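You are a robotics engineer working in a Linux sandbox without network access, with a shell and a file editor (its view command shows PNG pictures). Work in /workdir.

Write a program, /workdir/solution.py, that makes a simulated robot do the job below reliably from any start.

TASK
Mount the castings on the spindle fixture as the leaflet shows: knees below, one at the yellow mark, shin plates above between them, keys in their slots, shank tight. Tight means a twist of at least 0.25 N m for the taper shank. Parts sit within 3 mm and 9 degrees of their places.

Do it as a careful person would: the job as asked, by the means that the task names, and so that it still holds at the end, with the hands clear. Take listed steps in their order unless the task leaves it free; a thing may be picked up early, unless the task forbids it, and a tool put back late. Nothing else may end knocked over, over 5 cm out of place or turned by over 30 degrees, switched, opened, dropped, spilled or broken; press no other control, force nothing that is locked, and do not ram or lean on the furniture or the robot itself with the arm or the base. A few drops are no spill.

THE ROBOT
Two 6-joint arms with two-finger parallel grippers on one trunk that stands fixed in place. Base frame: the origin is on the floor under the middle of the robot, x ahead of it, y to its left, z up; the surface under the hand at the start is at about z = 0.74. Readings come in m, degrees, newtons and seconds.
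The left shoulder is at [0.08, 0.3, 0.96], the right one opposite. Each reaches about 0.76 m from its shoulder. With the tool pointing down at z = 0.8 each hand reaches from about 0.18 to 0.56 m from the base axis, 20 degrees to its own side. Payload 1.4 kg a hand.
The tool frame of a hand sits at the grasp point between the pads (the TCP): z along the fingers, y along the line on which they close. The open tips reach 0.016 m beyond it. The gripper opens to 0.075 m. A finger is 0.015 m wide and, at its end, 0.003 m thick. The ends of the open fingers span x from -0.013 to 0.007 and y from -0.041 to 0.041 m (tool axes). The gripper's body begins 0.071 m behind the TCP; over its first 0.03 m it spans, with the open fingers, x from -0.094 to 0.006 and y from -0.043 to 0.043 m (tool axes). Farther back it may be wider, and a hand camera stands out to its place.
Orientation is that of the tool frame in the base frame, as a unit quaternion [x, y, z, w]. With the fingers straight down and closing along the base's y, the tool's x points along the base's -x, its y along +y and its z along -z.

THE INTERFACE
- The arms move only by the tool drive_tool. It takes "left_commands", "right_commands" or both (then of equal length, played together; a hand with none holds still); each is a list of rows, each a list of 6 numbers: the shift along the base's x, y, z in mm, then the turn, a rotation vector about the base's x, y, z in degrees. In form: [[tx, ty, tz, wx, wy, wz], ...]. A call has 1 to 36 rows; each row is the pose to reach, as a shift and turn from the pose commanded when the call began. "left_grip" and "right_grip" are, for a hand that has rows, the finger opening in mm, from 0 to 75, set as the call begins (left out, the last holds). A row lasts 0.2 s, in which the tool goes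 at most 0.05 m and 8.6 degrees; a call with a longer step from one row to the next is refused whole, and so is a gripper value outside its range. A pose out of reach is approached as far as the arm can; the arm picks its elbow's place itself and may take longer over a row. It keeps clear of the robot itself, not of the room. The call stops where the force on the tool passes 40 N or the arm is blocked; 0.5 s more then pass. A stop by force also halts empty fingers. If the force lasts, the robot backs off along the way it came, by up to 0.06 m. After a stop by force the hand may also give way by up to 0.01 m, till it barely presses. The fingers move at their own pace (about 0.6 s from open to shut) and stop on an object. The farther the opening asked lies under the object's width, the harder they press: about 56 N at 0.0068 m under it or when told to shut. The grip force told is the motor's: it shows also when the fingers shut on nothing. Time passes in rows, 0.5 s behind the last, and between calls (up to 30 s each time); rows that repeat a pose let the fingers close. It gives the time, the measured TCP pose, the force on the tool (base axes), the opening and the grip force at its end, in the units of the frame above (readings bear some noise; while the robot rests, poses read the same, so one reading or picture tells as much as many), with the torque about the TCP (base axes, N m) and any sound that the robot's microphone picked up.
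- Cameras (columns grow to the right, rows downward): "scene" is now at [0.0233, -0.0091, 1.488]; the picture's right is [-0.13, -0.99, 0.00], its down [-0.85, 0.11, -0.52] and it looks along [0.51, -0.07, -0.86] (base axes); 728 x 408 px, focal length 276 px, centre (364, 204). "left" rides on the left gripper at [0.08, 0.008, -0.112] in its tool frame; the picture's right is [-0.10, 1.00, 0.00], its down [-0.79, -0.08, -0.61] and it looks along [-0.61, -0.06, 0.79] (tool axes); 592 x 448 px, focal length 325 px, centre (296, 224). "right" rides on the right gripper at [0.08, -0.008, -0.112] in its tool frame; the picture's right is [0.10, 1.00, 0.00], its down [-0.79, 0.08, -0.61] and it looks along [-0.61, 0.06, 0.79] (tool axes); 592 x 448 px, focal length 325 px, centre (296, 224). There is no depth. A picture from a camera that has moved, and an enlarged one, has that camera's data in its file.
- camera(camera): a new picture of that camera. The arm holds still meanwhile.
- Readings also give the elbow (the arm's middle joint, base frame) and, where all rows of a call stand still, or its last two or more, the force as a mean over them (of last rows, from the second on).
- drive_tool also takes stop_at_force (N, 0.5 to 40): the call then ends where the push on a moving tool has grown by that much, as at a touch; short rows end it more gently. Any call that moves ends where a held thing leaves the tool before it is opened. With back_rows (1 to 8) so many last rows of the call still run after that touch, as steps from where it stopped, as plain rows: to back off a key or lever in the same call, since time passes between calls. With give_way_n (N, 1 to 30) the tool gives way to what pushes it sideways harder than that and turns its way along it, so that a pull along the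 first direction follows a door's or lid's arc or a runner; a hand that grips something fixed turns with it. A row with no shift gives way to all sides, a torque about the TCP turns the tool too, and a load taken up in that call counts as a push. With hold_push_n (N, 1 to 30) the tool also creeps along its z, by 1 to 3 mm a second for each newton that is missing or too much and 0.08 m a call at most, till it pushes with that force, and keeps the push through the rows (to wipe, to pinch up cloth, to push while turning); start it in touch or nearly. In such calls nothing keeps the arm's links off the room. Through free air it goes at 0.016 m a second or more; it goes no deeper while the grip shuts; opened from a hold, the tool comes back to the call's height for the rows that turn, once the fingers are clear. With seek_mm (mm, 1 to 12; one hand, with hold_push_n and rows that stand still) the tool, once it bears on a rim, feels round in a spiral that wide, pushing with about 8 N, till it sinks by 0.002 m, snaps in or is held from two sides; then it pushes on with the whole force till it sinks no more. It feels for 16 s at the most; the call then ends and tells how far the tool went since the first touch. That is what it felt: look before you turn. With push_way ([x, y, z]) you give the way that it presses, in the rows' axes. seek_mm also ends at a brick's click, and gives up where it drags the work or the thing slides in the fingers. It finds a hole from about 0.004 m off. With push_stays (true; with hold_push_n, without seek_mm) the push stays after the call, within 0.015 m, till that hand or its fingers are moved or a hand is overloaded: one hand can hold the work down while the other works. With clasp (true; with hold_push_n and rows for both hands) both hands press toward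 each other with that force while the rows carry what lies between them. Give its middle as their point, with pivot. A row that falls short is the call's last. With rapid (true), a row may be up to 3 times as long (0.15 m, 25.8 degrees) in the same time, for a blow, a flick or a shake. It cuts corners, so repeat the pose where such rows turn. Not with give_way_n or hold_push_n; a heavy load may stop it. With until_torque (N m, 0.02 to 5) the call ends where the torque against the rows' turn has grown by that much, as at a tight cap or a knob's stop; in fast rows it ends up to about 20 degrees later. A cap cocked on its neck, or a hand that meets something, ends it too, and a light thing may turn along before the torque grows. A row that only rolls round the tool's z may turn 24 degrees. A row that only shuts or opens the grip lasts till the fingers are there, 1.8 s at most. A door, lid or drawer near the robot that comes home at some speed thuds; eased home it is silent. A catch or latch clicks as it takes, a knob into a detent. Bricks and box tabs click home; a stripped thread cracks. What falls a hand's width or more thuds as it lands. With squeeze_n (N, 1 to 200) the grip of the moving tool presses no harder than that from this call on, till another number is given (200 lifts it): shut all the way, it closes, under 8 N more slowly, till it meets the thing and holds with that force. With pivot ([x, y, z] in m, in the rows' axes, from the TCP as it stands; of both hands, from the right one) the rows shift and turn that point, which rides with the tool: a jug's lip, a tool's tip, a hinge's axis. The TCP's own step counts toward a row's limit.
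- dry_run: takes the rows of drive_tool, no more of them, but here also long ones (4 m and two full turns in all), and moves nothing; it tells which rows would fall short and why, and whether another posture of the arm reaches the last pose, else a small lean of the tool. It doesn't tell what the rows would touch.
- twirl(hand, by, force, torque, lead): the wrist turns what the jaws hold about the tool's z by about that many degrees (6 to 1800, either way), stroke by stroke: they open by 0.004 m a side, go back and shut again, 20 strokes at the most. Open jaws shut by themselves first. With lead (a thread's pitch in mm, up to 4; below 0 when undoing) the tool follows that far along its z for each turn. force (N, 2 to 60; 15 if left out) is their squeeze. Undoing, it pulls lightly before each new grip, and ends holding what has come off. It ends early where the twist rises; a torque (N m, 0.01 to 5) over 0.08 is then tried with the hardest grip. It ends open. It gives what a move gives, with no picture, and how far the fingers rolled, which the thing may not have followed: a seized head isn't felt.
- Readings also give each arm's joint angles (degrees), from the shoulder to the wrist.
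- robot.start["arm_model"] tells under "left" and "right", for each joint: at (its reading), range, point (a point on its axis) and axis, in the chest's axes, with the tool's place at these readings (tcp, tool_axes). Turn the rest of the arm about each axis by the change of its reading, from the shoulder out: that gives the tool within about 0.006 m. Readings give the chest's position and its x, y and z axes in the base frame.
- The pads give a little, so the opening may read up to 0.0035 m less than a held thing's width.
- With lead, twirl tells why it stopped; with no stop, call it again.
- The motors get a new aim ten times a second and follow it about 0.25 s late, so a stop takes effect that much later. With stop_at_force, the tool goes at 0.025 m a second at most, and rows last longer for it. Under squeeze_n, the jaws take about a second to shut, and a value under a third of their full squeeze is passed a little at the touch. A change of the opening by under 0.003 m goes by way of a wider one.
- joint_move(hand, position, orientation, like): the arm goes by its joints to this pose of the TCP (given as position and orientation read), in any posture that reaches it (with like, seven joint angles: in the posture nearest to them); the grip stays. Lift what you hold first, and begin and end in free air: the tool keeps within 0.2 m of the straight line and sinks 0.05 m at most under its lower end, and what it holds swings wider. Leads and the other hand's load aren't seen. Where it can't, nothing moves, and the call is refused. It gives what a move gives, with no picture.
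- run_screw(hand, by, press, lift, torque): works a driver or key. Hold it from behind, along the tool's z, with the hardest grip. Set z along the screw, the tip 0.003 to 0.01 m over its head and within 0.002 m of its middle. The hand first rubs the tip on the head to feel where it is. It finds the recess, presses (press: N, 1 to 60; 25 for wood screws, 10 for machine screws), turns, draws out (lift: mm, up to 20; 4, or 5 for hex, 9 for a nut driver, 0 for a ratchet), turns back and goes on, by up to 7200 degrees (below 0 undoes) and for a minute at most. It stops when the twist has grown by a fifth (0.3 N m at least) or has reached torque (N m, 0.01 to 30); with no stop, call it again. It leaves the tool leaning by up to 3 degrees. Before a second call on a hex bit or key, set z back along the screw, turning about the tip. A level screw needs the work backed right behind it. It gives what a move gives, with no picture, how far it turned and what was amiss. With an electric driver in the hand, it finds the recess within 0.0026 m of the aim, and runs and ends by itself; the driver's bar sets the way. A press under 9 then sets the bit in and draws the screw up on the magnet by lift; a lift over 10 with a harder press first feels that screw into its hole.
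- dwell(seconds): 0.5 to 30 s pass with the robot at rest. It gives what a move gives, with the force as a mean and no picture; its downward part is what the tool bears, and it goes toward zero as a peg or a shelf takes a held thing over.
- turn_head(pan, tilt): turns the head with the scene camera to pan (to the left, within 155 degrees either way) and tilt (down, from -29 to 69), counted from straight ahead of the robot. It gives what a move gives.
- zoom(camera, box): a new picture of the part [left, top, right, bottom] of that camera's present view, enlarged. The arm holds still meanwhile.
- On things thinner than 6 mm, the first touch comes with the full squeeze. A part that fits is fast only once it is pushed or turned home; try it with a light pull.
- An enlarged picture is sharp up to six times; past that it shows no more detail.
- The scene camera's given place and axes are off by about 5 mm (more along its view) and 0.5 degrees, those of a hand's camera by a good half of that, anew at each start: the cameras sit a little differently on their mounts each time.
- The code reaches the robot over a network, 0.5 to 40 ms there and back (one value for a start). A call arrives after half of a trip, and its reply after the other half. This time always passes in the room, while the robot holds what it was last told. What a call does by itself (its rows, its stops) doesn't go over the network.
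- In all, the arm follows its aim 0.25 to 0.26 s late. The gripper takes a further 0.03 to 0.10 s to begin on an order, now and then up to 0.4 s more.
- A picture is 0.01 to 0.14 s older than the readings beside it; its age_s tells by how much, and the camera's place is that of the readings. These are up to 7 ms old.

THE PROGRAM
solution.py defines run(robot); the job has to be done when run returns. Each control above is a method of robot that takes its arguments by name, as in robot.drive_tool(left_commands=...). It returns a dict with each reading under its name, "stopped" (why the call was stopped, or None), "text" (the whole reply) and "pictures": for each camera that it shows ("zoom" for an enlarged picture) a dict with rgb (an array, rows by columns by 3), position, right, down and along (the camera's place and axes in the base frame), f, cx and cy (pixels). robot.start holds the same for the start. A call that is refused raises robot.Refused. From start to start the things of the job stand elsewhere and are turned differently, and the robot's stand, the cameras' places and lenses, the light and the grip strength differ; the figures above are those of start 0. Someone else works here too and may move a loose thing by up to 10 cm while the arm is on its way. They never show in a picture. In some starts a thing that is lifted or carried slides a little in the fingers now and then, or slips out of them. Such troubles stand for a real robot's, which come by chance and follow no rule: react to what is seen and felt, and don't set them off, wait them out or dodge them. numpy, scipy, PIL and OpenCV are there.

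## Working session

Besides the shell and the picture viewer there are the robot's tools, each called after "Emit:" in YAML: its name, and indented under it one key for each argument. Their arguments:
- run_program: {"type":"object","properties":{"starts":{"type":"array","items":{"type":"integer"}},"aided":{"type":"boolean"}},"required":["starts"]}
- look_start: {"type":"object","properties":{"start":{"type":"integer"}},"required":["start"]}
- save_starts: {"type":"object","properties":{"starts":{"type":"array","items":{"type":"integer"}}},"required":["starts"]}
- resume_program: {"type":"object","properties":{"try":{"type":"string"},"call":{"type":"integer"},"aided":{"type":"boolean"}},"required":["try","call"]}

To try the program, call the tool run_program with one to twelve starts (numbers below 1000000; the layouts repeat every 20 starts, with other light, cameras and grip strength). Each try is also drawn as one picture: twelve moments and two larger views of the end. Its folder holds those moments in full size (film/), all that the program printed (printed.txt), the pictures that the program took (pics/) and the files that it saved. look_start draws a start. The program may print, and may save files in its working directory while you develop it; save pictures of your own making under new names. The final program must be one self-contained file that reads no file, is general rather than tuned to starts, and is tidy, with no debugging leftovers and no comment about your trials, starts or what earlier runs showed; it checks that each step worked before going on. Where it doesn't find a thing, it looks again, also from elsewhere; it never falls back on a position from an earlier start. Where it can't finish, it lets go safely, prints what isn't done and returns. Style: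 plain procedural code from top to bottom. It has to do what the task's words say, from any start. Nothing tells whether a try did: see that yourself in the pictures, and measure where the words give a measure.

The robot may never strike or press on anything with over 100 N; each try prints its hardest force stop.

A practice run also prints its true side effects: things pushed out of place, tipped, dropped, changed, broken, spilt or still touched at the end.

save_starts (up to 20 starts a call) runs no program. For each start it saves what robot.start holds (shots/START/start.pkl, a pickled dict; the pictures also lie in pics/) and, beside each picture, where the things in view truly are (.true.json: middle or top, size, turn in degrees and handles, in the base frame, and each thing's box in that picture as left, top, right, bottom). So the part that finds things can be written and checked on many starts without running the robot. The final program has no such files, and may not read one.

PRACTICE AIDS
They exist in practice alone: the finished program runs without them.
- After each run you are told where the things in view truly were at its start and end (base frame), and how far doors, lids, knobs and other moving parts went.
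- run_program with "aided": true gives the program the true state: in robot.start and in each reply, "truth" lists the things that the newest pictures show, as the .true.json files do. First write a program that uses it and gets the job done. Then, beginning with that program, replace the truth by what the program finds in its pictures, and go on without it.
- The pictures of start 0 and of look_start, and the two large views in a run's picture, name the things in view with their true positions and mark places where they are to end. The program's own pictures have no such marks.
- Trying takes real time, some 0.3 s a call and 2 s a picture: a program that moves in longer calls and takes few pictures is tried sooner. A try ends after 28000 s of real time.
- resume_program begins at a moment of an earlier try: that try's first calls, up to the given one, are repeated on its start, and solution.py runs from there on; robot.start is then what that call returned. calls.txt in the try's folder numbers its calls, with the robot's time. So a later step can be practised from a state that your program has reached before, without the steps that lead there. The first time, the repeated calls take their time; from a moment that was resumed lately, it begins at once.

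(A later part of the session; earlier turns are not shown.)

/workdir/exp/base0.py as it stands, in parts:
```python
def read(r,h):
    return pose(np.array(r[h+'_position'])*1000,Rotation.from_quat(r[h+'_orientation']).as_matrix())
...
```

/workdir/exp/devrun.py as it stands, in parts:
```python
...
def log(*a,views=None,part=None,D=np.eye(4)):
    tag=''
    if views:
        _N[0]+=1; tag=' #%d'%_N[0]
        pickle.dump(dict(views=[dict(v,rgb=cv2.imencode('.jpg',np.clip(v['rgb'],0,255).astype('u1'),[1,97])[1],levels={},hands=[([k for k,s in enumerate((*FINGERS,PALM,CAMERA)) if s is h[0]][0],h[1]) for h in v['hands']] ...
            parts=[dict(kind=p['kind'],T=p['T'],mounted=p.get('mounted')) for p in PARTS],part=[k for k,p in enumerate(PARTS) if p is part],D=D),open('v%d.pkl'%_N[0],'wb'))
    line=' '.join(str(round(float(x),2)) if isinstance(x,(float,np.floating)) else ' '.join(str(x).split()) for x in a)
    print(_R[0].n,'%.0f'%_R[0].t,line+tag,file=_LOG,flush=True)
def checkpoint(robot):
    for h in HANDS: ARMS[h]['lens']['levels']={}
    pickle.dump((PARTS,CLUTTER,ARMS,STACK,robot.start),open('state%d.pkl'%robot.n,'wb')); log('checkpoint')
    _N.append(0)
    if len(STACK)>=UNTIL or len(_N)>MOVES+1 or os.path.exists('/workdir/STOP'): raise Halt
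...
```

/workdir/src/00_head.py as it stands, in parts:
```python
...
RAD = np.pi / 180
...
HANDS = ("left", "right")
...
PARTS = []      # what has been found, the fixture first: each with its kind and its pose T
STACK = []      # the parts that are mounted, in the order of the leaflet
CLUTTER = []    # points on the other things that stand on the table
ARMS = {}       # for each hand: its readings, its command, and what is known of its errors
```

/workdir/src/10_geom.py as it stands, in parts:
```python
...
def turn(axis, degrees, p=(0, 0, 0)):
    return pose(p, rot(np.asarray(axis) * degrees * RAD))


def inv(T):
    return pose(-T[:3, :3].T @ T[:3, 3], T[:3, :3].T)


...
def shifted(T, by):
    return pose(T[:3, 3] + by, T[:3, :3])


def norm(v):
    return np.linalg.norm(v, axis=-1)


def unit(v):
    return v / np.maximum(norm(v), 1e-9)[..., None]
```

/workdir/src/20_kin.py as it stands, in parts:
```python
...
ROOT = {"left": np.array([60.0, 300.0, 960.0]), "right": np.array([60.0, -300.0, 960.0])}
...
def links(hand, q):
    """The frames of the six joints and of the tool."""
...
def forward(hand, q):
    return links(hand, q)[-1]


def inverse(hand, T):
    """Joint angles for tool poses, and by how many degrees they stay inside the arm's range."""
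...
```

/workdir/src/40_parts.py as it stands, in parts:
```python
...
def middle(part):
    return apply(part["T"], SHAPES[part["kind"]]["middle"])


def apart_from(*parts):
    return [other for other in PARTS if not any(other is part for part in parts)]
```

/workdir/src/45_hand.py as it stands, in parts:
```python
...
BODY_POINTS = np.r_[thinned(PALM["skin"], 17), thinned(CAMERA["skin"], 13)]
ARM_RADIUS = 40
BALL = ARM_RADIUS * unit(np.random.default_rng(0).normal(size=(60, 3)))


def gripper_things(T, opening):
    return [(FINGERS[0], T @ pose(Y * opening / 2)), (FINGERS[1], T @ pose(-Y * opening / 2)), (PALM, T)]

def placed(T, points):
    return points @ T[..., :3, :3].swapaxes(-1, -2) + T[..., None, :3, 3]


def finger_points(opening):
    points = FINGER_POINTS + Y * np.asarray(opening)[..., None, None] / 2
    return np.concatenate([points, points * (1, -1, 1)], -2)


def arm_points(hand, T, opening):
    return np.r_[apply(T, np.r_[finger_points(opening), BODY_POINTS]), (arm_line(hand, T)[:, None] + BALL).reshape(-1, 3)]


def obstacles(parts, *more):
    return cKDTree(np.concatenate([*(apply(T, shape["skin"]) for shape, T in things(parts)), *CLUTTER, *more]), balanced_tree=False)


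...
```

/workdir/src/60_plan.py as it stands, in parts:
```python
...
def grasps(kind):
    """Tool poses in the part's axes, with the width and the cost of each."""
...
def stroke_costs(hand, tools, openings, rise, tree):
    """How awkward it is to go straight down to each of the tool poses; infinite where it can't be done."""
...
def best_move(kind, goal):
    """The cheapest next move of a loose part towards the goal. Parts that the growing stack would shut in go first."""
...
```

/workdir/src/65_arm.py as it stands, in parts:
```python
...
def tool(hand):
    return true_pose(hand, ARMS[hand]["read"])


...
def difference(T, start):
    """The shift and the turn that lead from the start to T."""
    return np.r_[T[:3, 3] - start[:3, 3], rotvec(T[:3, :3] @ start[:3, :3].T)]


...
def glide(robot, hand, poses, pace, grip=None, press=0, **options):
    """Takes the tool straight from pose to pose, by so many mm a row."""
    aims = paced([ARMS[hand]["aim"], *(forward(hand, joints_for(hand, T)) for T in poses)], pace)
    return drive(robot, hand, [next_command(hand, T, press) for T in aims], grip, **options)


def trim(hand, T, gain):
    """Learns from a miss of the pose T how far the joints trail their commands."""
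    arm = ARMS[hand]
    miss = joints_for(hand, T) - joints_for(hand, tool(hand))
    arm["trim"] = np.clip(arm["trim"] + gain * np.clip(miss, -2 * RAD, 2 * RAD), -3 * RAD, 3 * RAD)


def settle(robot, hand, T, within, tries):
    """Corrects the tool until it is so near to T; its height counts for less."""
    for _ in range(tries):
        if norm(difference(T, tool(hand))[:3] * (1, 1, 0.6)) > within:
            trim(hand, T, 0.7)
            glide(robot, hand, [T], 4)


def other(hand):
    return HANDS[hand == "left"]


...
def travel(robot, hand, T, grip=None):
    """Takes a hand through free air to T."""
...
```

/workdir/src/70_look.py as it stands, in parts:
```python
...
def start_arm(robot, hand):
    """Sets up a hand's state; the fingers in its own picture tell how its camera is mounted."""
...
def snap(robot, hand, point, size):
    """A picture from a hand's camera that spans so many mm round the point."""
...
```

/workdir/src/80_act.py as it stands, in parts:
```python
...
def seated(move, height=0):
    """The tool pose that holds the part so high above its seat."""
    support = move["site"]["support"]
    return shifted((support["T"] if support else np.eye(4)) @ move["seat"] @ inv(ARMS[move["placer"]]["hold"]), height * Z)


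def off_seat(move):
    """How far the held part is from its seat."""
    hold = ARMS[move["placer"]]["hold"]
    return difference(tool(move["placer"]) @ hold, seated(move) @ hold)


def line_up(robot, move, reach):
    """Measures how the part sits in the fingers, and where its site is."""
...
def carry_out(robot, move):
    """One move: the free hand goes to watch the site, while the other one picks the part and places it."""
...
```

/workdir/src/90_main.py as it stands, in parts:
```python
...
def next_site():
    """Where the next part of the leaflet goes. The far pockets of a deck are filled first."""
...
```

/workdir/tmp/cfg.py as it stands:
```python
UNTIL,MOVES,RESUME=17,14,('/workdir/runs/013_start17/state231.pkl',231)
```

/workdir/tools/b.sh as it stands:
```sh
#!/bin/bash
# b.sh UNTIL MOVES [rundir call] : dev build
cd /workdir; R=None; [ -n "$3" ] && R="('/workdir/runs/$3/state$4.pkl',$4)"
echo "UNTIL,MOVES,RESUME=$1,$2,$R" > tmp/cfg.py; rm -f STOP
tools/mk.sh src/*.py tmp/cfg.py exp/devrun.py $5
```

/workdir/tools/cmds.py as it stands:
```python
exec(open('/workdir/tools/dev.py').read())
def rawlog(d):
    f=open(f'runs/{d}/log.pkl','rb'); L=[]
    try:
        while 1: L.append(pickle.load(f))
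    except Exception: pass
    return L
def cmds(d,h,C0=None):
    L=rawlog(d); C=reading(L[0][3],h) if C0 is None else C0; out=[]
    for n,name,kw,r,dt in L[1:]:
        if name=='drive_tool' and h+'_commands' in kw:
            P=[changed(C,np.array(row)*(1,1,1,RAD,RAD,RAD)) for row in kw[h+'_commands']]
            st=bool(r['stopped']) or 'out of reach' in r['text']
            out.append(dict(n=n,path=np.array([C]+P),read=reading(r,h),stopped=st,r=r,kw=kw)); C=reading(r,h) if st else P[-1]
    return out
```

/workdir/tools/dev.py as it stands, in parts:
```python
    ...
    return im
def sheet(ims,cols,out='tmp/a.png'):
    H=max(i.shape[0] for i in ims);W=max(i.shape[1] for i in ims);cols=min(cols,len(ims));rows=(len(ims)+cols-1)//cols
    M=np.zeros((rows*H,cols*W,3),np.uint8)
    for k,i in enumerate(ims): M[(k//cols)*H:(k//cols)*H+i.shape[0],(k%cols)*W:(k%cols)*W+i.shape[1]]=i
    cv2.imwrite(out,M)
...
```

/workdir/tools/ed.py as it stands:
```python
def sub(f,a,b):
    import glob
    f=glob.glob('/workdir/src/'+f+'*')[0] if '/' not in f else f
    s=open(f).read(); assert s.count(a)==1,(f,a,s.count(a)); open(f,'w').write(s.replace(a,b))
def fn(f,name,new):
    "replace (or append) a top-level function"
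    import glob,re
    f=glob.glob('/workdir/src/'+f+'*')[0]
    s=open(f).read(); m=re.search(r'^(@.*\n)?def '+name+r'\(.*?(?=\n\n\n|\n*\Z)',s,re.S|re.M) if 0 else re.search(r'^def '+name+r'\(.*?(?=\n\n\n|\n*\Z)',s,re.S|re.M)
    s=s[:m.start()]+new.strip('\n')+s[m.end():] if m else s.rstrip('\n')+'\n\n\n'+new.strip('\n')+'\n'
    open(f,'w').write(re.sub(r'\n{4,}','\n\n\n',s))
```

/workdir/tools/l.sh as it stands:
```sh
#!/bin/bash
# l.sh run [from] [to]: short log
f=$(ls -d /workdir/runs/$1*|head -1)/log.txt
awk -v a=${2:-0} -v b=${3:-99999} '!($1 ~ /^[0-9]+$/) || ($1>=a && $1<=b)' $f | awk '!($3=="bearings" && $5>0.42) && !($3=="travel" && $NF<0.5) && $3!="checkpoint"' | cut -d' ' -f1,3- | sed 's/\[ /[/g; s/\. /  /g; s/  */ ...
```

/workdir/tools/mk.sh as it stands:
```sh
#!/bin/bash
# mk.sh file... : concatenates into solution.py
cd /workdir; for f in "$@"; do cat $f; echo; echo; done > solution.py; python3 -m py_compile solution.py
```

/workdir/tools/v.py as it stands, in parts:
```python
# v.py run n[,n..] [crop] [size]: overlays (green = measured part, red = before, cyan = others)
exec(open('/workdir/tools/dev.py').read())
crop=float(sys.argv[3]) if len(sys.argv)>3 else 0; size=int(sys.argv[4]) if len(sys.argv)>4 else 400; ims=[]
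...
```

View /workdir/runs/014_start17/film.png

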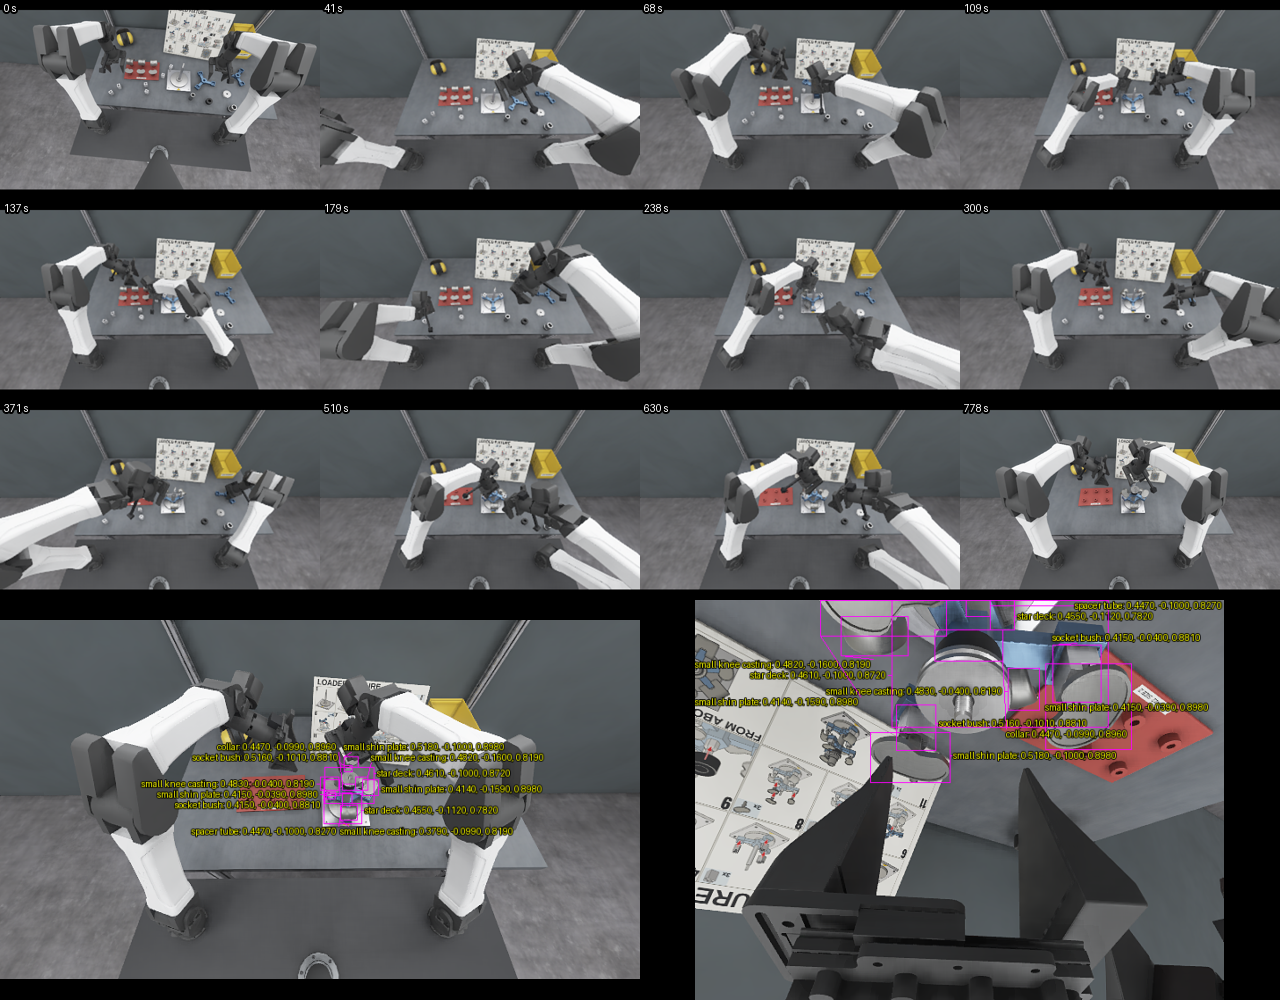

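```bash
cd /workdir && tools/l.sh 014 231 242; tools/l.sh 014 421 431; cat > tmp/t.py <<'EOF'
exec(open('/workdir/tools/cmds.py').read())
for d,ns in (('014_start17',(425,426,431)),('013_start17',(143,))):
  for n,name,kw,r,dt in rawlog(d):
    if n in ns: print(n,r['right_joint angles'],r['right_position'],r['text'].split('\n')[-1])
L=rawlog('014_start17')
for nm in ('zoom','drive_tool'): print(nm,sum(e[1]==nm for e in L),sum(e[4] for e in L if e[1]==nm))
print(L[-1][3]['truth'][0])
st=pickle.load(open('shots/0/start.pkl','rb')); print([j['range'] for j in st['arm_model']['right']['joints']] if 'joints' in st['arm_model']['right'] else st['arm_model']['right'])
EOF
timeout 60 python3 tmp/t.py
```

```text
231 MOVE 8 deck right goal 1.22 18 [534.7 -508.2 750.7] tilt 20.0
231 watch left 2.29 inf
234 measure deck 0.71 [0.1 -0 -0 ] [-0.1 -0.1 -0.1] #1
235 pick off [-4.9 -0.2 2 ]
239 width 17.5 17.8 [0.3 -0.5 2 ]
240 lifted deck [4 -1.3 -5.2] [0 0.4 -0 -1.6 -0.8 -0.5]
241 !! drive_tool stopped in row 10 (right hand): the held thing left the tool; the commanded pose []
241 travel right [438.5 -125 968.8] lack 0.5
421 measure shin 0.62 [1.2 0.8 1.2] [0.2 0.2 1.3] #33
421 PLACED shin [1.2 0.9 1.2] [0.2 0.2 1.3]
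421 MOVE 15 collar right goal 0.0 1 [309.7 -302.4 750.8] tilt 20.0
421 watch left 6.45 inf
424 measure collar 0.81 [0.4 0 -0.5] [-0.2 -0.5 3.3] #34
425 !! drive_tool None []
425 pick off [1 -1.4 23 ]
426 !! drive_tool None []
427 !! drive_tool None []
428 !! drive_tool None []
429 width 0.0 42 [0.8 -0.7 22 ]
431 !! drive_tool None []
425 [-2.1, 6.3, 0.0, 150.4, 3.8, 89.1, -5.1] [0.2995, -0.31, 0.7802] head pan, tilt: [0.0, 58.1]
426 [-2.1, 6.3, 0.0, 150.4, 3.8, 89.1, -5.1] [0.2995, -0.3099, 0.7802] head pan, tilt: [0.0, 58.1]
431 [-2.0, 6.3, 0.0, 150.7, 3.4, 88.9, -5.1] [0.2991, -0.3089, 0.7792] head pan, tilt: [0.0, 58.1]
143 [53.9, -39.2, 0.0, 146.8, 32.4, 112.4, 10.5] [0.2347, -0.1553, 0.9431] head pan, tilt: [0.0, 58.1]
zoom 78 66.86443662643433
drive_tool 211 459.8942894935608
{'name': 'star deck', 'centre': [0.455, -0.112, 0.782], 'size': [0.159, 0.137, 0.025], 'yaw': 30.0, 'tilt': 0, 'foot_top_z': [0.77, 0.795]}
{'at': [0.19, 27.23, 0.0, 93.11, 59.88, 90.22, -0.22], 'range': [[-148.0, 173.0], [-88.0, 118.0], [0.0, 0.0], [2.0, 175.0], [-88.0, 88.0], [2.0, 178.0], [-118.0, 118.0]], 'point': [[0.06, -0.3, -0.0409], [0.08, -0.2999, 0.0], [0.08, -0.2999, 0.0], [0.2008, -0.2995, 0.2347], [0.4426, -0.2987, 0.1627], [0.4818, -0.2986, 0.0886], [0.4421, -0.2989, 0.0534]], 'axis': [[0.0, 0.0, 1.0], [-0.0033, 1.0, 0.0], [0.0, 0.0, 0.0], [-0.0033, 1.0, 0.0], [-0.0033, 1.0, 0.0], [-1.0, -0.0033, 0.004], [-0.0039, -0.0038, -1.0]], 'slides': [False, False, False, False, False, False, False], 'tcp': [0.3976, -0.2997, -0.0774], 'tool_axes': [[-1.0, -0.0071, 0.004], [-0.0071, 1.0, -0.0038], [-0.0039, -0.0038, -1.0]]}
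```

```bash
cd /workdir && cat > tmp/t.py <<'EOF'
exec(open('/workdir/tools/cmds.py').read())
for d,ns in (('014_start17',(425,241)),('013_start17',(143,))):
  for n,name,kw,r,dt in rawlog(d):
    if n in ns: print(n,[l for l in r['text'].split('\n') if not l.startswith(('left_','right_','chest','head','time'))],r['right_position'],r['right_grip_width'])
for n,name,kw,r,dt in rawlog('014_start17'):
    if 232<n<243 and name=='drive_tool': print(n,r['time_s'],r['right_position'],r['right_grip_width'],r['right_grasp_force'],len(kw.get('right_commands',[])),r.get('truth') and [t['centre'] for t in r['truth'] if t['name']=='star deck'])
EOF
timeout 60 python3 tmp/t.py; timeout 60 python3 tools/v.py 014 1
```

```text
241 ["right joints allow a turn about the tool's z of: [170.0, -70.0]", 'stopped in row 10 (right hand): the held thing left the tool; the commanded pose is now the measured one'] [0.522, -0.4113, 0.886] 0.0003
425 ["right hand out of reach, approached as far as the arm can: row 4 (row 4: the arm would meet the robot's body; short by 0.007 m and 0.0 degrees)", "right joints allow a turn about the tool's z of: [130.0, -120.0]"] [0.2995, -0.31, 0.7802] 0.0579
143 ["right hand out of reach, approached as far as the arm can: row 13 (row 13: the arm would meet the robot's body; short by 0.008 m and 7.0 degrees)", "right joints allow a turn about the tool's z of: [110.0, -140.0]"] [0.2347, -0.1553, 0.9431] 0.0746
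233 367.3 [0.4936, -0.5394, 0.7955] 0.0338 0.0 14 [[0.455, -0.112, 0.782], [0.53, -0.535, 0.752]]
235 369.1 [0.4843, -0.54, 0.7567] 0.0335 0.2 6 [[0.455, -0.112, 0.782], [0.53, -0.535, 0.752]]
236 370.0 [0.4852, -0.5396, 0.757] 0.0336 0.1 2 [[0.455, -0.112, 0.782], [0.53, -0.535, 0.752]]
237 370.9 [0.4861, -0.5389, 0.7571] 0.0336 0.0 2 [[0.455, -0.112, 0.782], [0.53, -0.535, 0.752]]
238 371.9 [0.4863, -0.5384, 0.7567] 0.0331 0.0 2 [[0.455, -0.112, 0.782], [0.53, -0.535, 0.752]]
239 372.8 [0.4896, -0.5402, 0.7566] 0.0175 49.7 1 [[0.455, -0.112, 0.782], [0.531, -0.535, 0.753]]
240 374.7 [0.4935, -0.5408, 0.7941] 0.0175 50.2 7 [[0.455, -0.112, 0.782], [0.534, -0.536, 0.788]]
241 377.1 [0.522, -0.4113, 0.886] 0.0003 35.8 24 [[0.455, -0.112, 0.782], [0.507, -0.513, 0.752]]
242 380.5 [0.4347, -0.1312, 0.9647] 0.0003 35.7 12 [[0.455, -0.112, 0.782], [0.507, -0.513, 0.752]]
```

```bash
cd /workdir && cat > exp/e8.py <<'EOF'
def _run(robot):
    for h in HANDS: start_arm(robot,h)
    rng=np.random.default_rng(1); out=[]
    def test(tag,T):
        s=difference(T,ARMS['right']['command'])/(1,1,1,RAD,RAD,RAD)
        try: text=robot.r.dry_run(right_commands=[s.tolist()])['text']
        except robot.Refused as e: text='REF '+str(e)
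        out.append((tag,T,ARMS['right']['command'],ARMS['left']['read'],text))
    glide(robot,'left',[turn(Z,72,(170,620,1000))@turn(Y,160)],30)
    glide(robot,'right',[turn(Z,0,(450,-300,1000))@turn(Y,130)],30)
    t=_time.time()
    while len(out)<500 and _time.time()-t<150:
        q=rng.uniform((-80,-70,110,-70,20,-110),(85,50,170,80,160,110))*RAD; T=forward('right',q)
        if 745<T[2,3]<1150 and inverse('right',T)[1]>0 and norm(inverse('right',T)[0]-q)<.01 and T[2,2]<0.1: test('self',T)
    for goal in (turn(Z,-40,(450,0,1000))@turn(Y,140),turn(Z,-80,(350,0,1040))@turn(Y,100)):
        glide(robot,'left',[goal],30); n=len(out); t=_time.time()
        while len(out)<n+200 and _time.time()-t<60:
            T=turn(Z,rng.uniform(-20,100),goal[:3,3]+rng.uniform((-120,-120,-80),(120,30,120)))@turn(Y,rng.uniform(90,170))@turn(Z,rng.uniform(-90,90))
            if inverse('right',T)[1]>5: test('other',T)
    pickle.dump(out,open('dry.pkl','wb')); print(len(out))
EOF
tools/b.sh 2 3 "" "" exp/e8.py
```

```text
(no output)
```

Emit:
run_program:
  starts: [17]
  aided: true

```text
start 17: the program ran to its end; ended at 19 s after 904 calls; force stops 0; side effects: none; picture: runs/015_start17/film.png
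truly, at the start (base frame, m): star deck middle [0.466, -0.274, 0.752], turned 108.0 degrees; socket bush middle [0.331, 0.119, 0.757], turned -111.0 degrees; small knee casting middle [0.548, 0.263, 0.781], turned -97.0 degrees; socket bush middle [0.386, 0.132, 0.757], turned 103.0 degrees; small knee casting middle [0.551, 0.178, 0.781], turned -89.0 degrees; socket bush middle [0.552, -0.037, 0.757], turned -26.0 degrees; small knee casting middle [0.554, 0.093, 0.781], turned -81.0 degrees; star deck middle [0.53, -0.535, 0.752], turned 52.0 degrees; socket bush middle [0.356, 0.317, 0.757], turned -159.0 degrees; small shin plate middle [0.468, 0.26, 0.77], turned -97.0 degrees; socket bush middle [0.47, 0.017, 0.757], turned 77.0 degrees; small shin plate middle [0.471, 0.175, 0.77], turned -89.0 degrees; socket bush middle [0.303, 0.359, 0.757], turned -44.0 degrees; small shin plate middle [0.474, 0.09, 0.77], turned -81.0 degrees; spacer tube middle [0.314, -0.185, 0.772], turned 127.0 degrees; collar middle [0.301, -0.307, 0.751], turned -14.0 degrees
truly, at the end (base frame, m): star deck middle [0.466, -0.274, 0.752], turned 108.0 degrees; socket bush middle [0.331, 0.119, 0.757], turned -111.0 degrees; small knee casting middle [0.548, 0.263, 0.781], turned -97.0 degrees; socket bush middle [0.386, 0.132, 0.757], turned 103.0 degrees; small knee casting middle [0.551, 0.178, 0.781], turned -89.0 degrees; socket bush middle [0.552, -0.037, 0.757], turned -26.0 degrees; small knee casting middle [0.554, 0.093, 0.781], turned -81.0 degrees; star deck middle [0.53, -0.535, 0.752], turned 52.0 degrees; socket bush middle [0.356, 0.317, 0.757], turned -159.0 degrees; small shin plate middle [0.468, 0.26, 0.77], turned -97.0 degrees; socket bush middle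 [0.47, 0.017, 0.757], turned 77.0 degrees; small shin plate middle [0.471, 0.175, 0.77], turned -89.0 degrees; socket bush middle [0.303, 0.359, 0.757], turned -44.0 degrees; small shin plate middle [0.474, 0.09, 0.77], turned -81.0 degrees; spacer tube middle [0.314, -0.185, 0.772], turned 127.0 degrees; collar middle [0.301, -0.307, 0.751], turned -14.0 degrees
900
stack 0
```

```bash
cd /workdir && cat > tmp/t.py <<'EOF'
exec(open('/workdir/tools/dev.py').read())
import re,collections
O=pickle.load(open('runs/015_start17/dry.pkl','rb'))
print(collections.Counter((o[0],re.sub(r'[-\d.]+','',o[4])[:130]) for o in O).most_common(8))
S=[o for o in O if o[0]=='self']; T=np.array([o[1] for o in S]); q=inverse('right',T)[0]/RAD; bad=np.array(['meet' in o[4] for o in S])
im=np.full((400,1500,3),255,'u1')
F=np.array([links('right',x*RAD) for x in q]); w=F[:,4,:3,3]-ROOT['right']; p=T[:,:3,3]-ROOT['right']
for k,(a,b) in enumerate(((q[:,2]*6-620,200-2*q[:,3]),(q[:,2]*6-620,200-2*q[:,1]),(np.hypot(w[:,0],w[:,1]),300-w[:,2]))):
    for x,y,c in zip(a,b,bad): cv2.circle(im,(int(x+500*k),int(y)),2,(0,0,255) if c else (0,160,0),-1)
for k in (0,1):
    for a in (140,150,160): cv2.line(im,(a*6-620+500*k,0),(a*6-620+500*k,400),(200,200,200))
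cv2.imwrite('tmp/a.png',im)
S=[o for o in O if o[0]=='other']; bad=np.array(['meet' in o[4] for o in S])
d=np.array([cKDTree(arm_points('left',o[3],75)).query(arm_points('right',o[1],75))[0].min() for o in S])
print(np.sort(d[bad])[-25:].round(),np.sort(d[~bad])[:25].round(),bad.sum())
EOF
rm -f tmp/a.png; timeout 60 python3 tmp/t.py
```

```text
[(('other', 'every row is in reach'), 340), (('self', 'every row is in reach'), 335), (('self', "right hand would fall short: row  (row : the arm would meet the robot's body; short by  m and  degrees; no clear posture reaches t"), 148), (('other', 'right hand would fall short: row  (row : the arm would meet the other arm; short by  m and  degrees; no clear posture reaches the '), 59), (('self', 'right hand would fall short: row  (row : joint  at its end ( is at the shoulder); short by  m and  degrees; no clear posture reach'), 8), (('self', "right hand would fall short: row  (row : the arm would meet the robot's body; short by  m and  degrees; another posture of the arm"), 6), (('self', 'right hand would fall short: row  (row : joint  at its end ( is at the shoulder); short by  m and  degrees; another posture of the'), 3), (('other', 'right hand would fall short: row  (row : the arm would meet the other arm; short by  m and  degrees; another posture of the arm re'), 1)]
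[ 2.  2.  2.  2.  2.  2.  2.  3.  3.  3.  3.  3.  3.  3.  3.  3.  3.  3.  3.  3.  4.  4.  7. 11. 11.] [0. 0. 0. 1. 1. 1. 1. 1. 1. 1. 1. 1. 1. 1. 1. 1. 1. 1. 1. 2. 2. 2. 2. 2. 2.] 60
```

View /workdir/tmp/a.png

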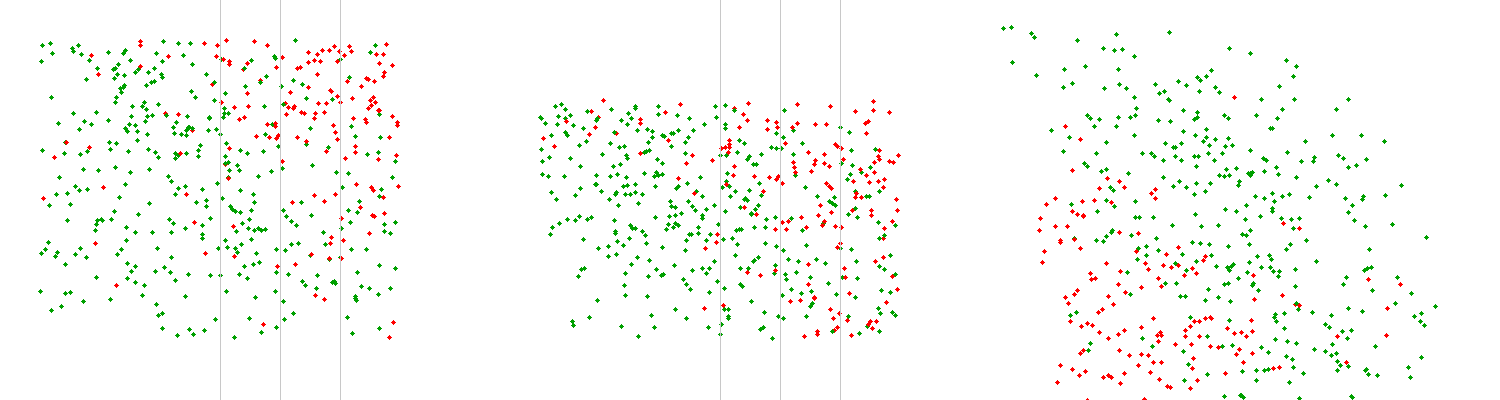

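```bash
cd /workdir && cat > tmp/t.py <<'EOF'
exec(open('/workdir/tools/dev.py').read())
O=pickle.load(open('runs/015_start17/dry.pkl','rb'))
S=[o for o in O if o[0]=='self' and ('every' in o[4] or ('meet' in o[4] and 'no clear' in o[4]))]; T=np.array([o[1] for o in S]); q=inverse('right',T)[0]/RAD; bad=np.array(['meet' in o[4] for o in S])
im=np.full((600,1500,3),255,'u1')
pts=np.r_[finger_points(75),BODY_POINTS]
P=placed(T,pts)
for sel,c in ((bad,(0,0,255)),(~bad,(0,160,0))):
    p=P[sel].reshape(-1,3); r=norm(p[:,:2]-ROOT['right'][:2]); m=(p[:,2]>850)&(p[:,2]<1000)
    for a,b in ((np.minimum(p[:,0],399)+100,1250-p[:,2]),(np.minimum(r,499)+500,1250-p[:,2]),(np.minimum(p[m,0],399)+1100,-p[m,1])):
        k=(a>=0)&(b>=0)&(b<600); im[b[k].astype(int),a[k].astype(int)]=c
for x in range(0,1500,100): im[::4,x]=0
for y in range(50,600,100): im[y,::4]=0
cv2.imwrite('tmp/a.png',im)
EOF
rm -f tmp/a.png; timeout 60 python3 tmp/t.py
```

```text
(no output)
```

View /workdir/tmp/a.png

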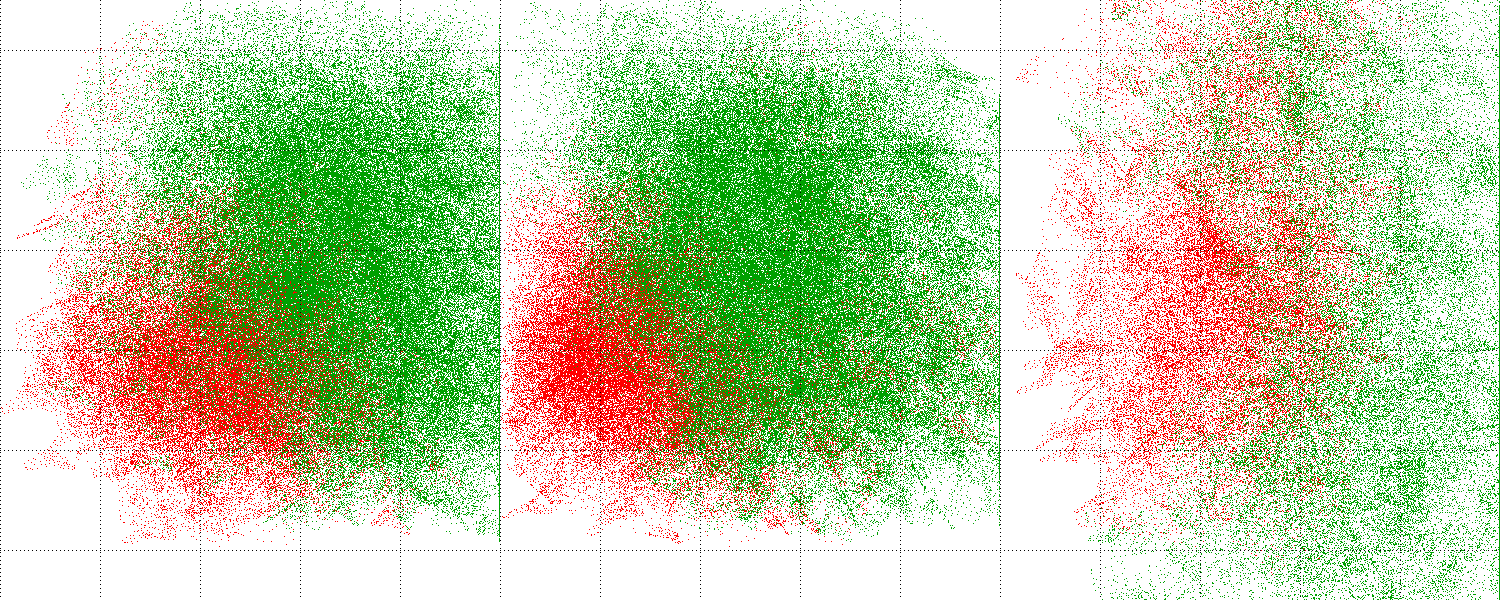

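```bash
cd /workdir && cat > tmp/t.py <<'EOF'
exec(open('/workdir/tools/dev.py').read())
O=pickle.load(open('runs/015_start17/dry.pkl','rb'))
S=[o for o in O if o[0]=='self' and ('every' in o[4] or ('meet' in o[4] and 'no clear' in o[4]))]; T=np.array([o[1] for o in S]); q=inverse('right',T)[0]/RAD; bad=np.array(['meet' in o[4] for o in S])
P=np.array([arm_points('right',t,75) for t in T])
R=[]
for x1,y1,z0,h in itertools.product(range(140,240,10),range(360,500,20),range(860,900,10),(0,10,20)):
    d=norm(np.maximum(np.stack([P[...,0]-x1,abs(P[...,1])-y1,abs(P[...,2]-z0-h/2)-h/2],-1),0)).min(1)
    for m in (5,10,15,20,25,30,40): R.append((((d<m)!=bad).sum(),x1,y1,z0,h,m))
R.sort(); print(R[:10]); _,x1,y1,z0,h,m=R[0]
d=norm(np.maximum(np.stack([P[...,0]-x1,abs(P[...,1])-y1,abs(P[...,2]-z0-h/2)-h/2],-1),0)).min(1)
for k in np.flatnonzero((d<m)!=bad): print(bad[k],round(d[k]),q[k].round(),T[k,:3,3].round())
EOF
timeout 300 python3 tmp/t.py
```

```text
[(np.int64(36), 150, 400, 870, 0, 25), (np.int64(37), 140, 400, 860, 0, 30), (np.int64(37), 140, 400, 860, 10, 30), (np.int64(37), 140, 420, 860, 0, 30), (np.int64(37), 150, 400, 860, 10, 20), (np.int64(37), 150, 400, 860, 10, 25), (np.int64(37), 150, 420, 860, 20, 15), (np.int64(37), 160, 420, 860, 0, 15), (np.int64(37), 160, 420, 860, 10, 15), (np.int64(37), 160, 420, 860, 20, 10)]
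True 29 [-48. -60. 161.  59. 143.  -6.] [  -2. -434.  927.]
True 31 [ 57. -64. 160.  52. 149.  36.] [ 223. -286.  939.]
False 1 [ -1.   7. 133.  78.  77. -44.] [ 141. -294.  902.]
True 43 [ 37.  17. 158. -29. 108.  67.] [ 307. -129.  762.]
False 0 [ 61.  33. 132.  36. 139. -77.] [ 301. -184.  823.]
True 74 [-19. -54. 137.  78. 103.  17.] [ 126. -350.  964.]
True 36 [-62. -51. 152.  54. 109.  18.] [  83. -434.  908.]
False 19 [-30. -66. 167.  43.  73.  83.] [ 241. -299.  900.]
False 0 [ 82.   4. 123.  51.  82.  47.] [ 41. -46. 891.]
False 10 [ 60.  20. 145.  23. 142. -35.] [ 275. -222.  836.]
False 22 [ -16.  -25.  162.   37.  148. -103.] [ 152. -497.  937.]
True 33 [-50. -57. 160.  74. 123. -94.] [   3. -430.  918.]
True 34 [-41.  26. 141.  18. 147.  39.] [ 129. -525.  787.]
True 70 [ 35. -68. 154.  43. 133.  31.] [ 243. -288.  973.]
True 159 [ 77. -24. 138. -27.  21. -14.] [ -19.   33. 1124.]
False 2 [ 82.   2. 147. -15. 133.  -8.] [219.  -3. 879.]
True 58 [ 83.   4. 147. -62.  29. -44.] [ -20.  105. 1006.]
True 44 [-44. -21. 139.  72. 129.  11.] [  57. -434.  946.]
True 67 [-71. -59. 159.  37.  42.  19.] [ 230. -382.  957.]
True 68 [-13. -35. 149.  37. 109.  21.] [ 242. -382.  905.]
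False 24 [ 41. -19. 167. -33.  53.  37.] [191. -29. 925.]
True 46 [-64. -67. 156.  63.  39. -35.] [ 198. -326.  935.]
False 10 [-26. -58. 169.  19.  82.  19.] [ 255. -356.  881.]
False 11 [ -5.  25. 162. -25. 150. -45.] [ 217. -475.  817.]
True 78 [ 56. -49. 156.  41. 147. -12.] [ 247. -281.  964.]
False 20 [ 57. -15. 154.  58.  28. 100.] [ -8. -96. 961.]
False 1 [ 84. -54. 166.  24. 115.  97.] [114. -76. 906.]
False 12 [ 38.   0. 144.  66.  32.  92.] [ 77. -77. 951.]
True 31 [ 27. -11. 151.  46. 150.  33.] [ 222. -365.  896.]
True 51 [-51.  22. 135.  35. 116.  85.] [ 167. -487.  765.]
True 68 [ 82.   3. 136. -11.  25.  45.] [-57.  34. 981.]
True 63 [ 60. -53. 141.  70.  70.  -9.] [  66. -189.  957.]
True 39 [-11. -24. 160.  30.  36.   9.] [ 209. -186.  897.]
False 19 [ 24. -18. 167. -12.  41. -39.] [ 227. -110.  857.]
False 2 [-22.   1. 144.  57. 150.  79.] [ 139. -463.  880.]
False 18 [ 83.  -1. 135.  36. 142.  47.] [197. -75. 893.]
```

```bash
cd /workdir && cat > tmp/t.py <<'EOF'
exec(open('/workdir/tools/dev.py').read())
O=pickle.load(open('runs/015_start17/dry.pkl','rb'))
S=[o for o in O if o[0]=='self' and ('every' in o[4] or ('meet' in o[4] and 'no clear' in o[4]))]; T=np.array([o[1] for o in S]); q=inverse('right',T)[0]/RAD; bad=np.array(['meet' in o[4] for o in S])
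T=np.r_[T,[forward('right',np.array(x)*RAD) for x in ([-2.1, 6.3, 150.4, 3.8, 89.1, -5.1],[53.9, -39.2, 146.8, 32.4, 112.4, 10.5])]]; bad=np.r_[bad,True,True]
P=np.array([arm_points('right',t,75) for t in T]); R=[]
mast=norm(P[...,:2]-(-60,0)).min(1)
for x1,y1,z0,zb in itertools.product(range(130,180,10),range(360,440,20),range(850,890,10),(920,950,980)):
    d=norm(np.maximum(np.stack([P[...,0]-x1,abs(P[...,1])-y1,abs(P[...,2]-z0)],-1),0)).min(1)
    b=norm(np.stack([P[...,0]-60,P[...,1]+300,P[...,2]-np.clip(P[...,2],880,zb)],-1)).min(1)
    for m,r in itertools.product((0,10,15,20,25,30),range(50,140,10)): R.append((int((((d<m)|(b<r)|(mast<60))!=bad).sum()),x1,y1,z0,zb,m,r))
R.sort(); print(R[:6],[r for r in R if r[5]==0][0]); _,x1,y1,z0,zb,m,r=R[0]
d=norm(np.maximum(np.stack([P[...,0]-x1,abs(P[...,1])-y1,abs(P[...,2]-z0)],-1),0)).min(1)
b=norm(np.stack([P[...,0]-60,P[...,1]+300,P[...,2]-np.clip(P[...,2],880,zb)],-1)).min(1)
for k in [*np.flatnonzero(((d<m)|(b<r)|(mast<60))!=bad),-2,-1]: print(bad[k],round(d[k]),round(b[k]),round(mast[k]),end=' | ')
EOF
timeout 300 python3 tmp/t.py
```

```text
[(13, 160, 420, 850, 980, 15, 60), (15, 150, 420, 850, 980, 20, 60), (15, 160, 420, 850, 950, 15, 60), (15, 160, 420, 850, 950, 15, 80), (15, 160, 420, 850, 980, 10, 60), (16, 140, 400, 850, 980, 30, 60)] (56, 130, 360, 850, 950, 0, 80)
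False 153 175 44 | True 24 73 173 | False 97 54 283 | True 21 127 241 | False 8 188 211 | False 38 46 164 | False 14 157 121 | False 84 55 90 | False 30 50 178 | True 23 172 402 | False 14 95 302 | True 17 110 310 | True 95 72 236 | True 17 110 310 | True 95 72 236 | 
```

```bash
cd /workdir && python3 - <<'EOF'
exec(open('/workdir/tools/ed.py').read())
sub('45','''size=(60, 3)))
''','''size=(60, 3)))
STAND = np.concatenate([list(itertools.product(range(-2, 179, 10), range(-440, 441, 10), [852])),
                        *(centre + 68 * unit(np.random.default_rng(k).normal(size=(250, 3))) for k, centre in enumerate(
                            [(60, y, z) for y in (-300, 300) for z in (900, 940, 980)] + [(-70, 0, z) for z in range(900, 1400, 70)]))])
''')
sub('45','*CLUTTER, *more]','STAND, *CLUTTER, *more]')
EOF
cat > src/85_screw.py <<'EOF'
# ---------------------------------------------------------------- screwing the shank down

def longest_stroke(shank, hands=HANDS, choice=None):
    """The hand, and its tool poses round the shank, that turn it farthest clockwise in one grasp."""
    tree, best = obstacles(apart_from(shank)), (None, [])
    turns = np.array([turn(Z, -a, shank["T"][:3, 3]) for a in range(0, 720, 5)])
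    for hand, G in itertools.product(hands, choice or [G for G in grasps("shank")[0] if G[2, 2] < -0.3]):
        good = stroke_costs(hand, turns @ G, np.full(len(turns), 62), 0, tree) < 3
        for ok, run_of in itertools.groupby(range(len(turns)), good.__getitem__):
            tools = turns[list(run_of)] @ G
            if ok and len(tools) > len(best[1]):
                best = hand, tools
    return best
EOF
cat > exp/e9.py <<'EOF'
def mount_next(robot):
    site=next_site(); move=best_move('shank',site); log('MOVE',move['hand'],move['cost'],move['grasp'])
    carry_out(robot,move); checkpoint(robot)
def place(robot,move):
    hand, part, site, arm = move["placer"], move["part"], move["site"], ARMS[move["placer"]]
    support, depth = site["support"], site["depth"]
    T0=part['T']; part['T']=site['T']; _,tools=longest_stroke(part,[hand],[move['G']]); part['T']=T0
    log('stroke',len(tools)*5); move['end']=tools[0]@inv(move['G'])
    move["seat"] = inv(support["T"]) @ move["end"]
    travel(robot, hand, seated(move, site["rise"]))
    trim(hand, seated(move, site["rise"]), 0.7)
    glide(robot, hand, [seated(move, depth + 10)], 8)
    settle(robot, hand, seated(move, depth + 10), 2.5, 1)
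    line_up(robot, move, 6)
    def tell(t):
        log(t,off_seat(move)/(1,1,1,RAD,RAD,RAD),robot.last[hand+'_contact_force'],robot.last[hand+'_moment'],[x for x in robot.truth if 'shank' in x['name']])
    glide(robot, hand, [seated(move, depth + 3)], 4)
    settle(robot, hand, seated(move, depth + 3), 1, 3); tell('hover')
    pickle.dump((PARTS,CLUTTER,ARMS,STACK,robot.start,move,tools),open('x%d.pkl'%robot.n,'wb'))
    for z in (0,-2,-4,-6,-8):
        glide(robot, hand, [seated(move, z)], 3); tell('down %d'%z)
        if off_seat(move)[2]>z+3.5: break
    line_up(robot, move, 0)
    z=off_seat(move)[2]-2
    for k in range(5,len(tools),5):
        glide(robot,hand,[shifted(T@inv(move['G'])@inv(arm['hold']),z*Z) for T in tools[k-4:k+1]],10,press=2); tell('turn %d'%(5*k))
    line_up(robot, move, 0)
    glide(robot,hand,[tool(hand)],3,press=-3); tell('pull')
    snap(robot,other(hand),middle(part),70); tell('zoom')
EOF
tools/b.sh 18 0 014_start17 520 exp/e9.py
```

```text
(no output)
```

Emit:
resume_program:
  try: "014_start17"
  call: 520
  aided: true

```text
start 17: the program ran to its end; ended at 756 s after 9 calls; force stops 6, the hardest at 81 N; side effects: fx knee2 on the floor; fx deck1 on the floor; fx shank on the floor; picture: runs/016_start17/film.png
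truly, at the start (base frame, m): star deck middle [0.466, -0.274, 0.752], turned 108.0 degrees; socket bush middle [0.331, 0.119, 0.757], turned -111.0 degrees; small knee casting middle [0.548, 0.263, 0.781], turned -97.0 degrees; socket bush middle [0.386, 0.132, 0.757], turned 103.0 degrees; small knee casting middle [0.551, 0.178, 0.781], turned -89.0 degrees; socket bush middle [0.552, -0.037, 0.757], turned -26.0 degrees; small knee casting middle [0.554, 0.093, 0.781], turned -81.0 degrees; star deck middle [0.53, -0.535, 0.752], turned 52.0 degrees; socket bush middle [0.356, 0.317, 0.757], turned -159.0 degrees; small shin plate middle [0.468, 0.26, 0.77], turned -97.0 degrees; socket bush middle [0.47, 0.017, 0.757], turned 77.0 degrees; small shin plate middle [0.471, 0.175, 0.77], turned -89.0 degrees; socket bush middle [0.303, 0.359, 0.757], turned -44.0 degrees; small shin plate middle [0.474, 0.09, 0.77], turned -81.0 degrees; spacer tube middle [0.314, -0.185, 0.772], turned 127.0 degrees; collar middle [0.301, -0.307, 0.751], turned -14.0 degrees
truly, at the end (base frame, m): star deck middle [0.454, -0.112, 0.782], turned 27.0 degrees; socket bush middle [0.331, 0.119, 0.757], turned -111.0 degrees; small knee casting middle [0.487, -0.042, 0.819], turned 149.0 degrees; socket bush middle [0.386, 0.132, 0.757], turned 103.0 degrees; small knee casting middle [0.479, -0.162, 0.819], turned 26.0 degrees; socket bush middle [0.485, -0.043, 0.791], turned -31.0 degrees; small knee casting middle [0.908, -0.615, 0.025], turned 40.0 degrees; star deck middle [0.657, -0.493, 0.012], turned 36.0 degrees; socket bush middle [0.38, -0.097, 0.791], turned 87.0 degrees; small shin plate middle [0.468, 0.26, 0.77], turned -97.0 degrees; socket bush middle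 [0.478, -0.161, 0.791], turned -153.0 degrees; small shin plate middle [0.471, 0.175, 0.77], turned -89.0 degrees; socket bush middle [0.398, 0.079, 0.757], turned -130.0 degrees; small shin plate middle [0.473, 0.09, 0.77], turned -81.0 degrees; spacer tube middle [0.448, -0.1, 0.828], turned 137.0 degrees; collar middle [0.301, -0.307, 0.751], turned -14.0 degrees
stack 17
```

```bash
cd /workdir && python3 - <<'EOF'
s=open('exp/e9.py').read()
s=s.replace("def mount_next(robot):\n","_mn,_pl=mount_next,place\ndef mount_next(robot):\n    if len(STACK)<17: return _mn(robot)\n    checkpoint(robot)\n").replace("def place(robot,move):\n","def place(robot,move):\n    if len(STACK)<17: return _pl(robot,move)\n").replace("carry_out(robot,move); checkpoint(robot)","carry_out(robot,move); checkpoint(robot); raise Halt")
open('exp/e9.py','w').write(s)
EOF
tools/b.sh 18 32 "" "" exp/e9.py
```

```text
(no output)
```

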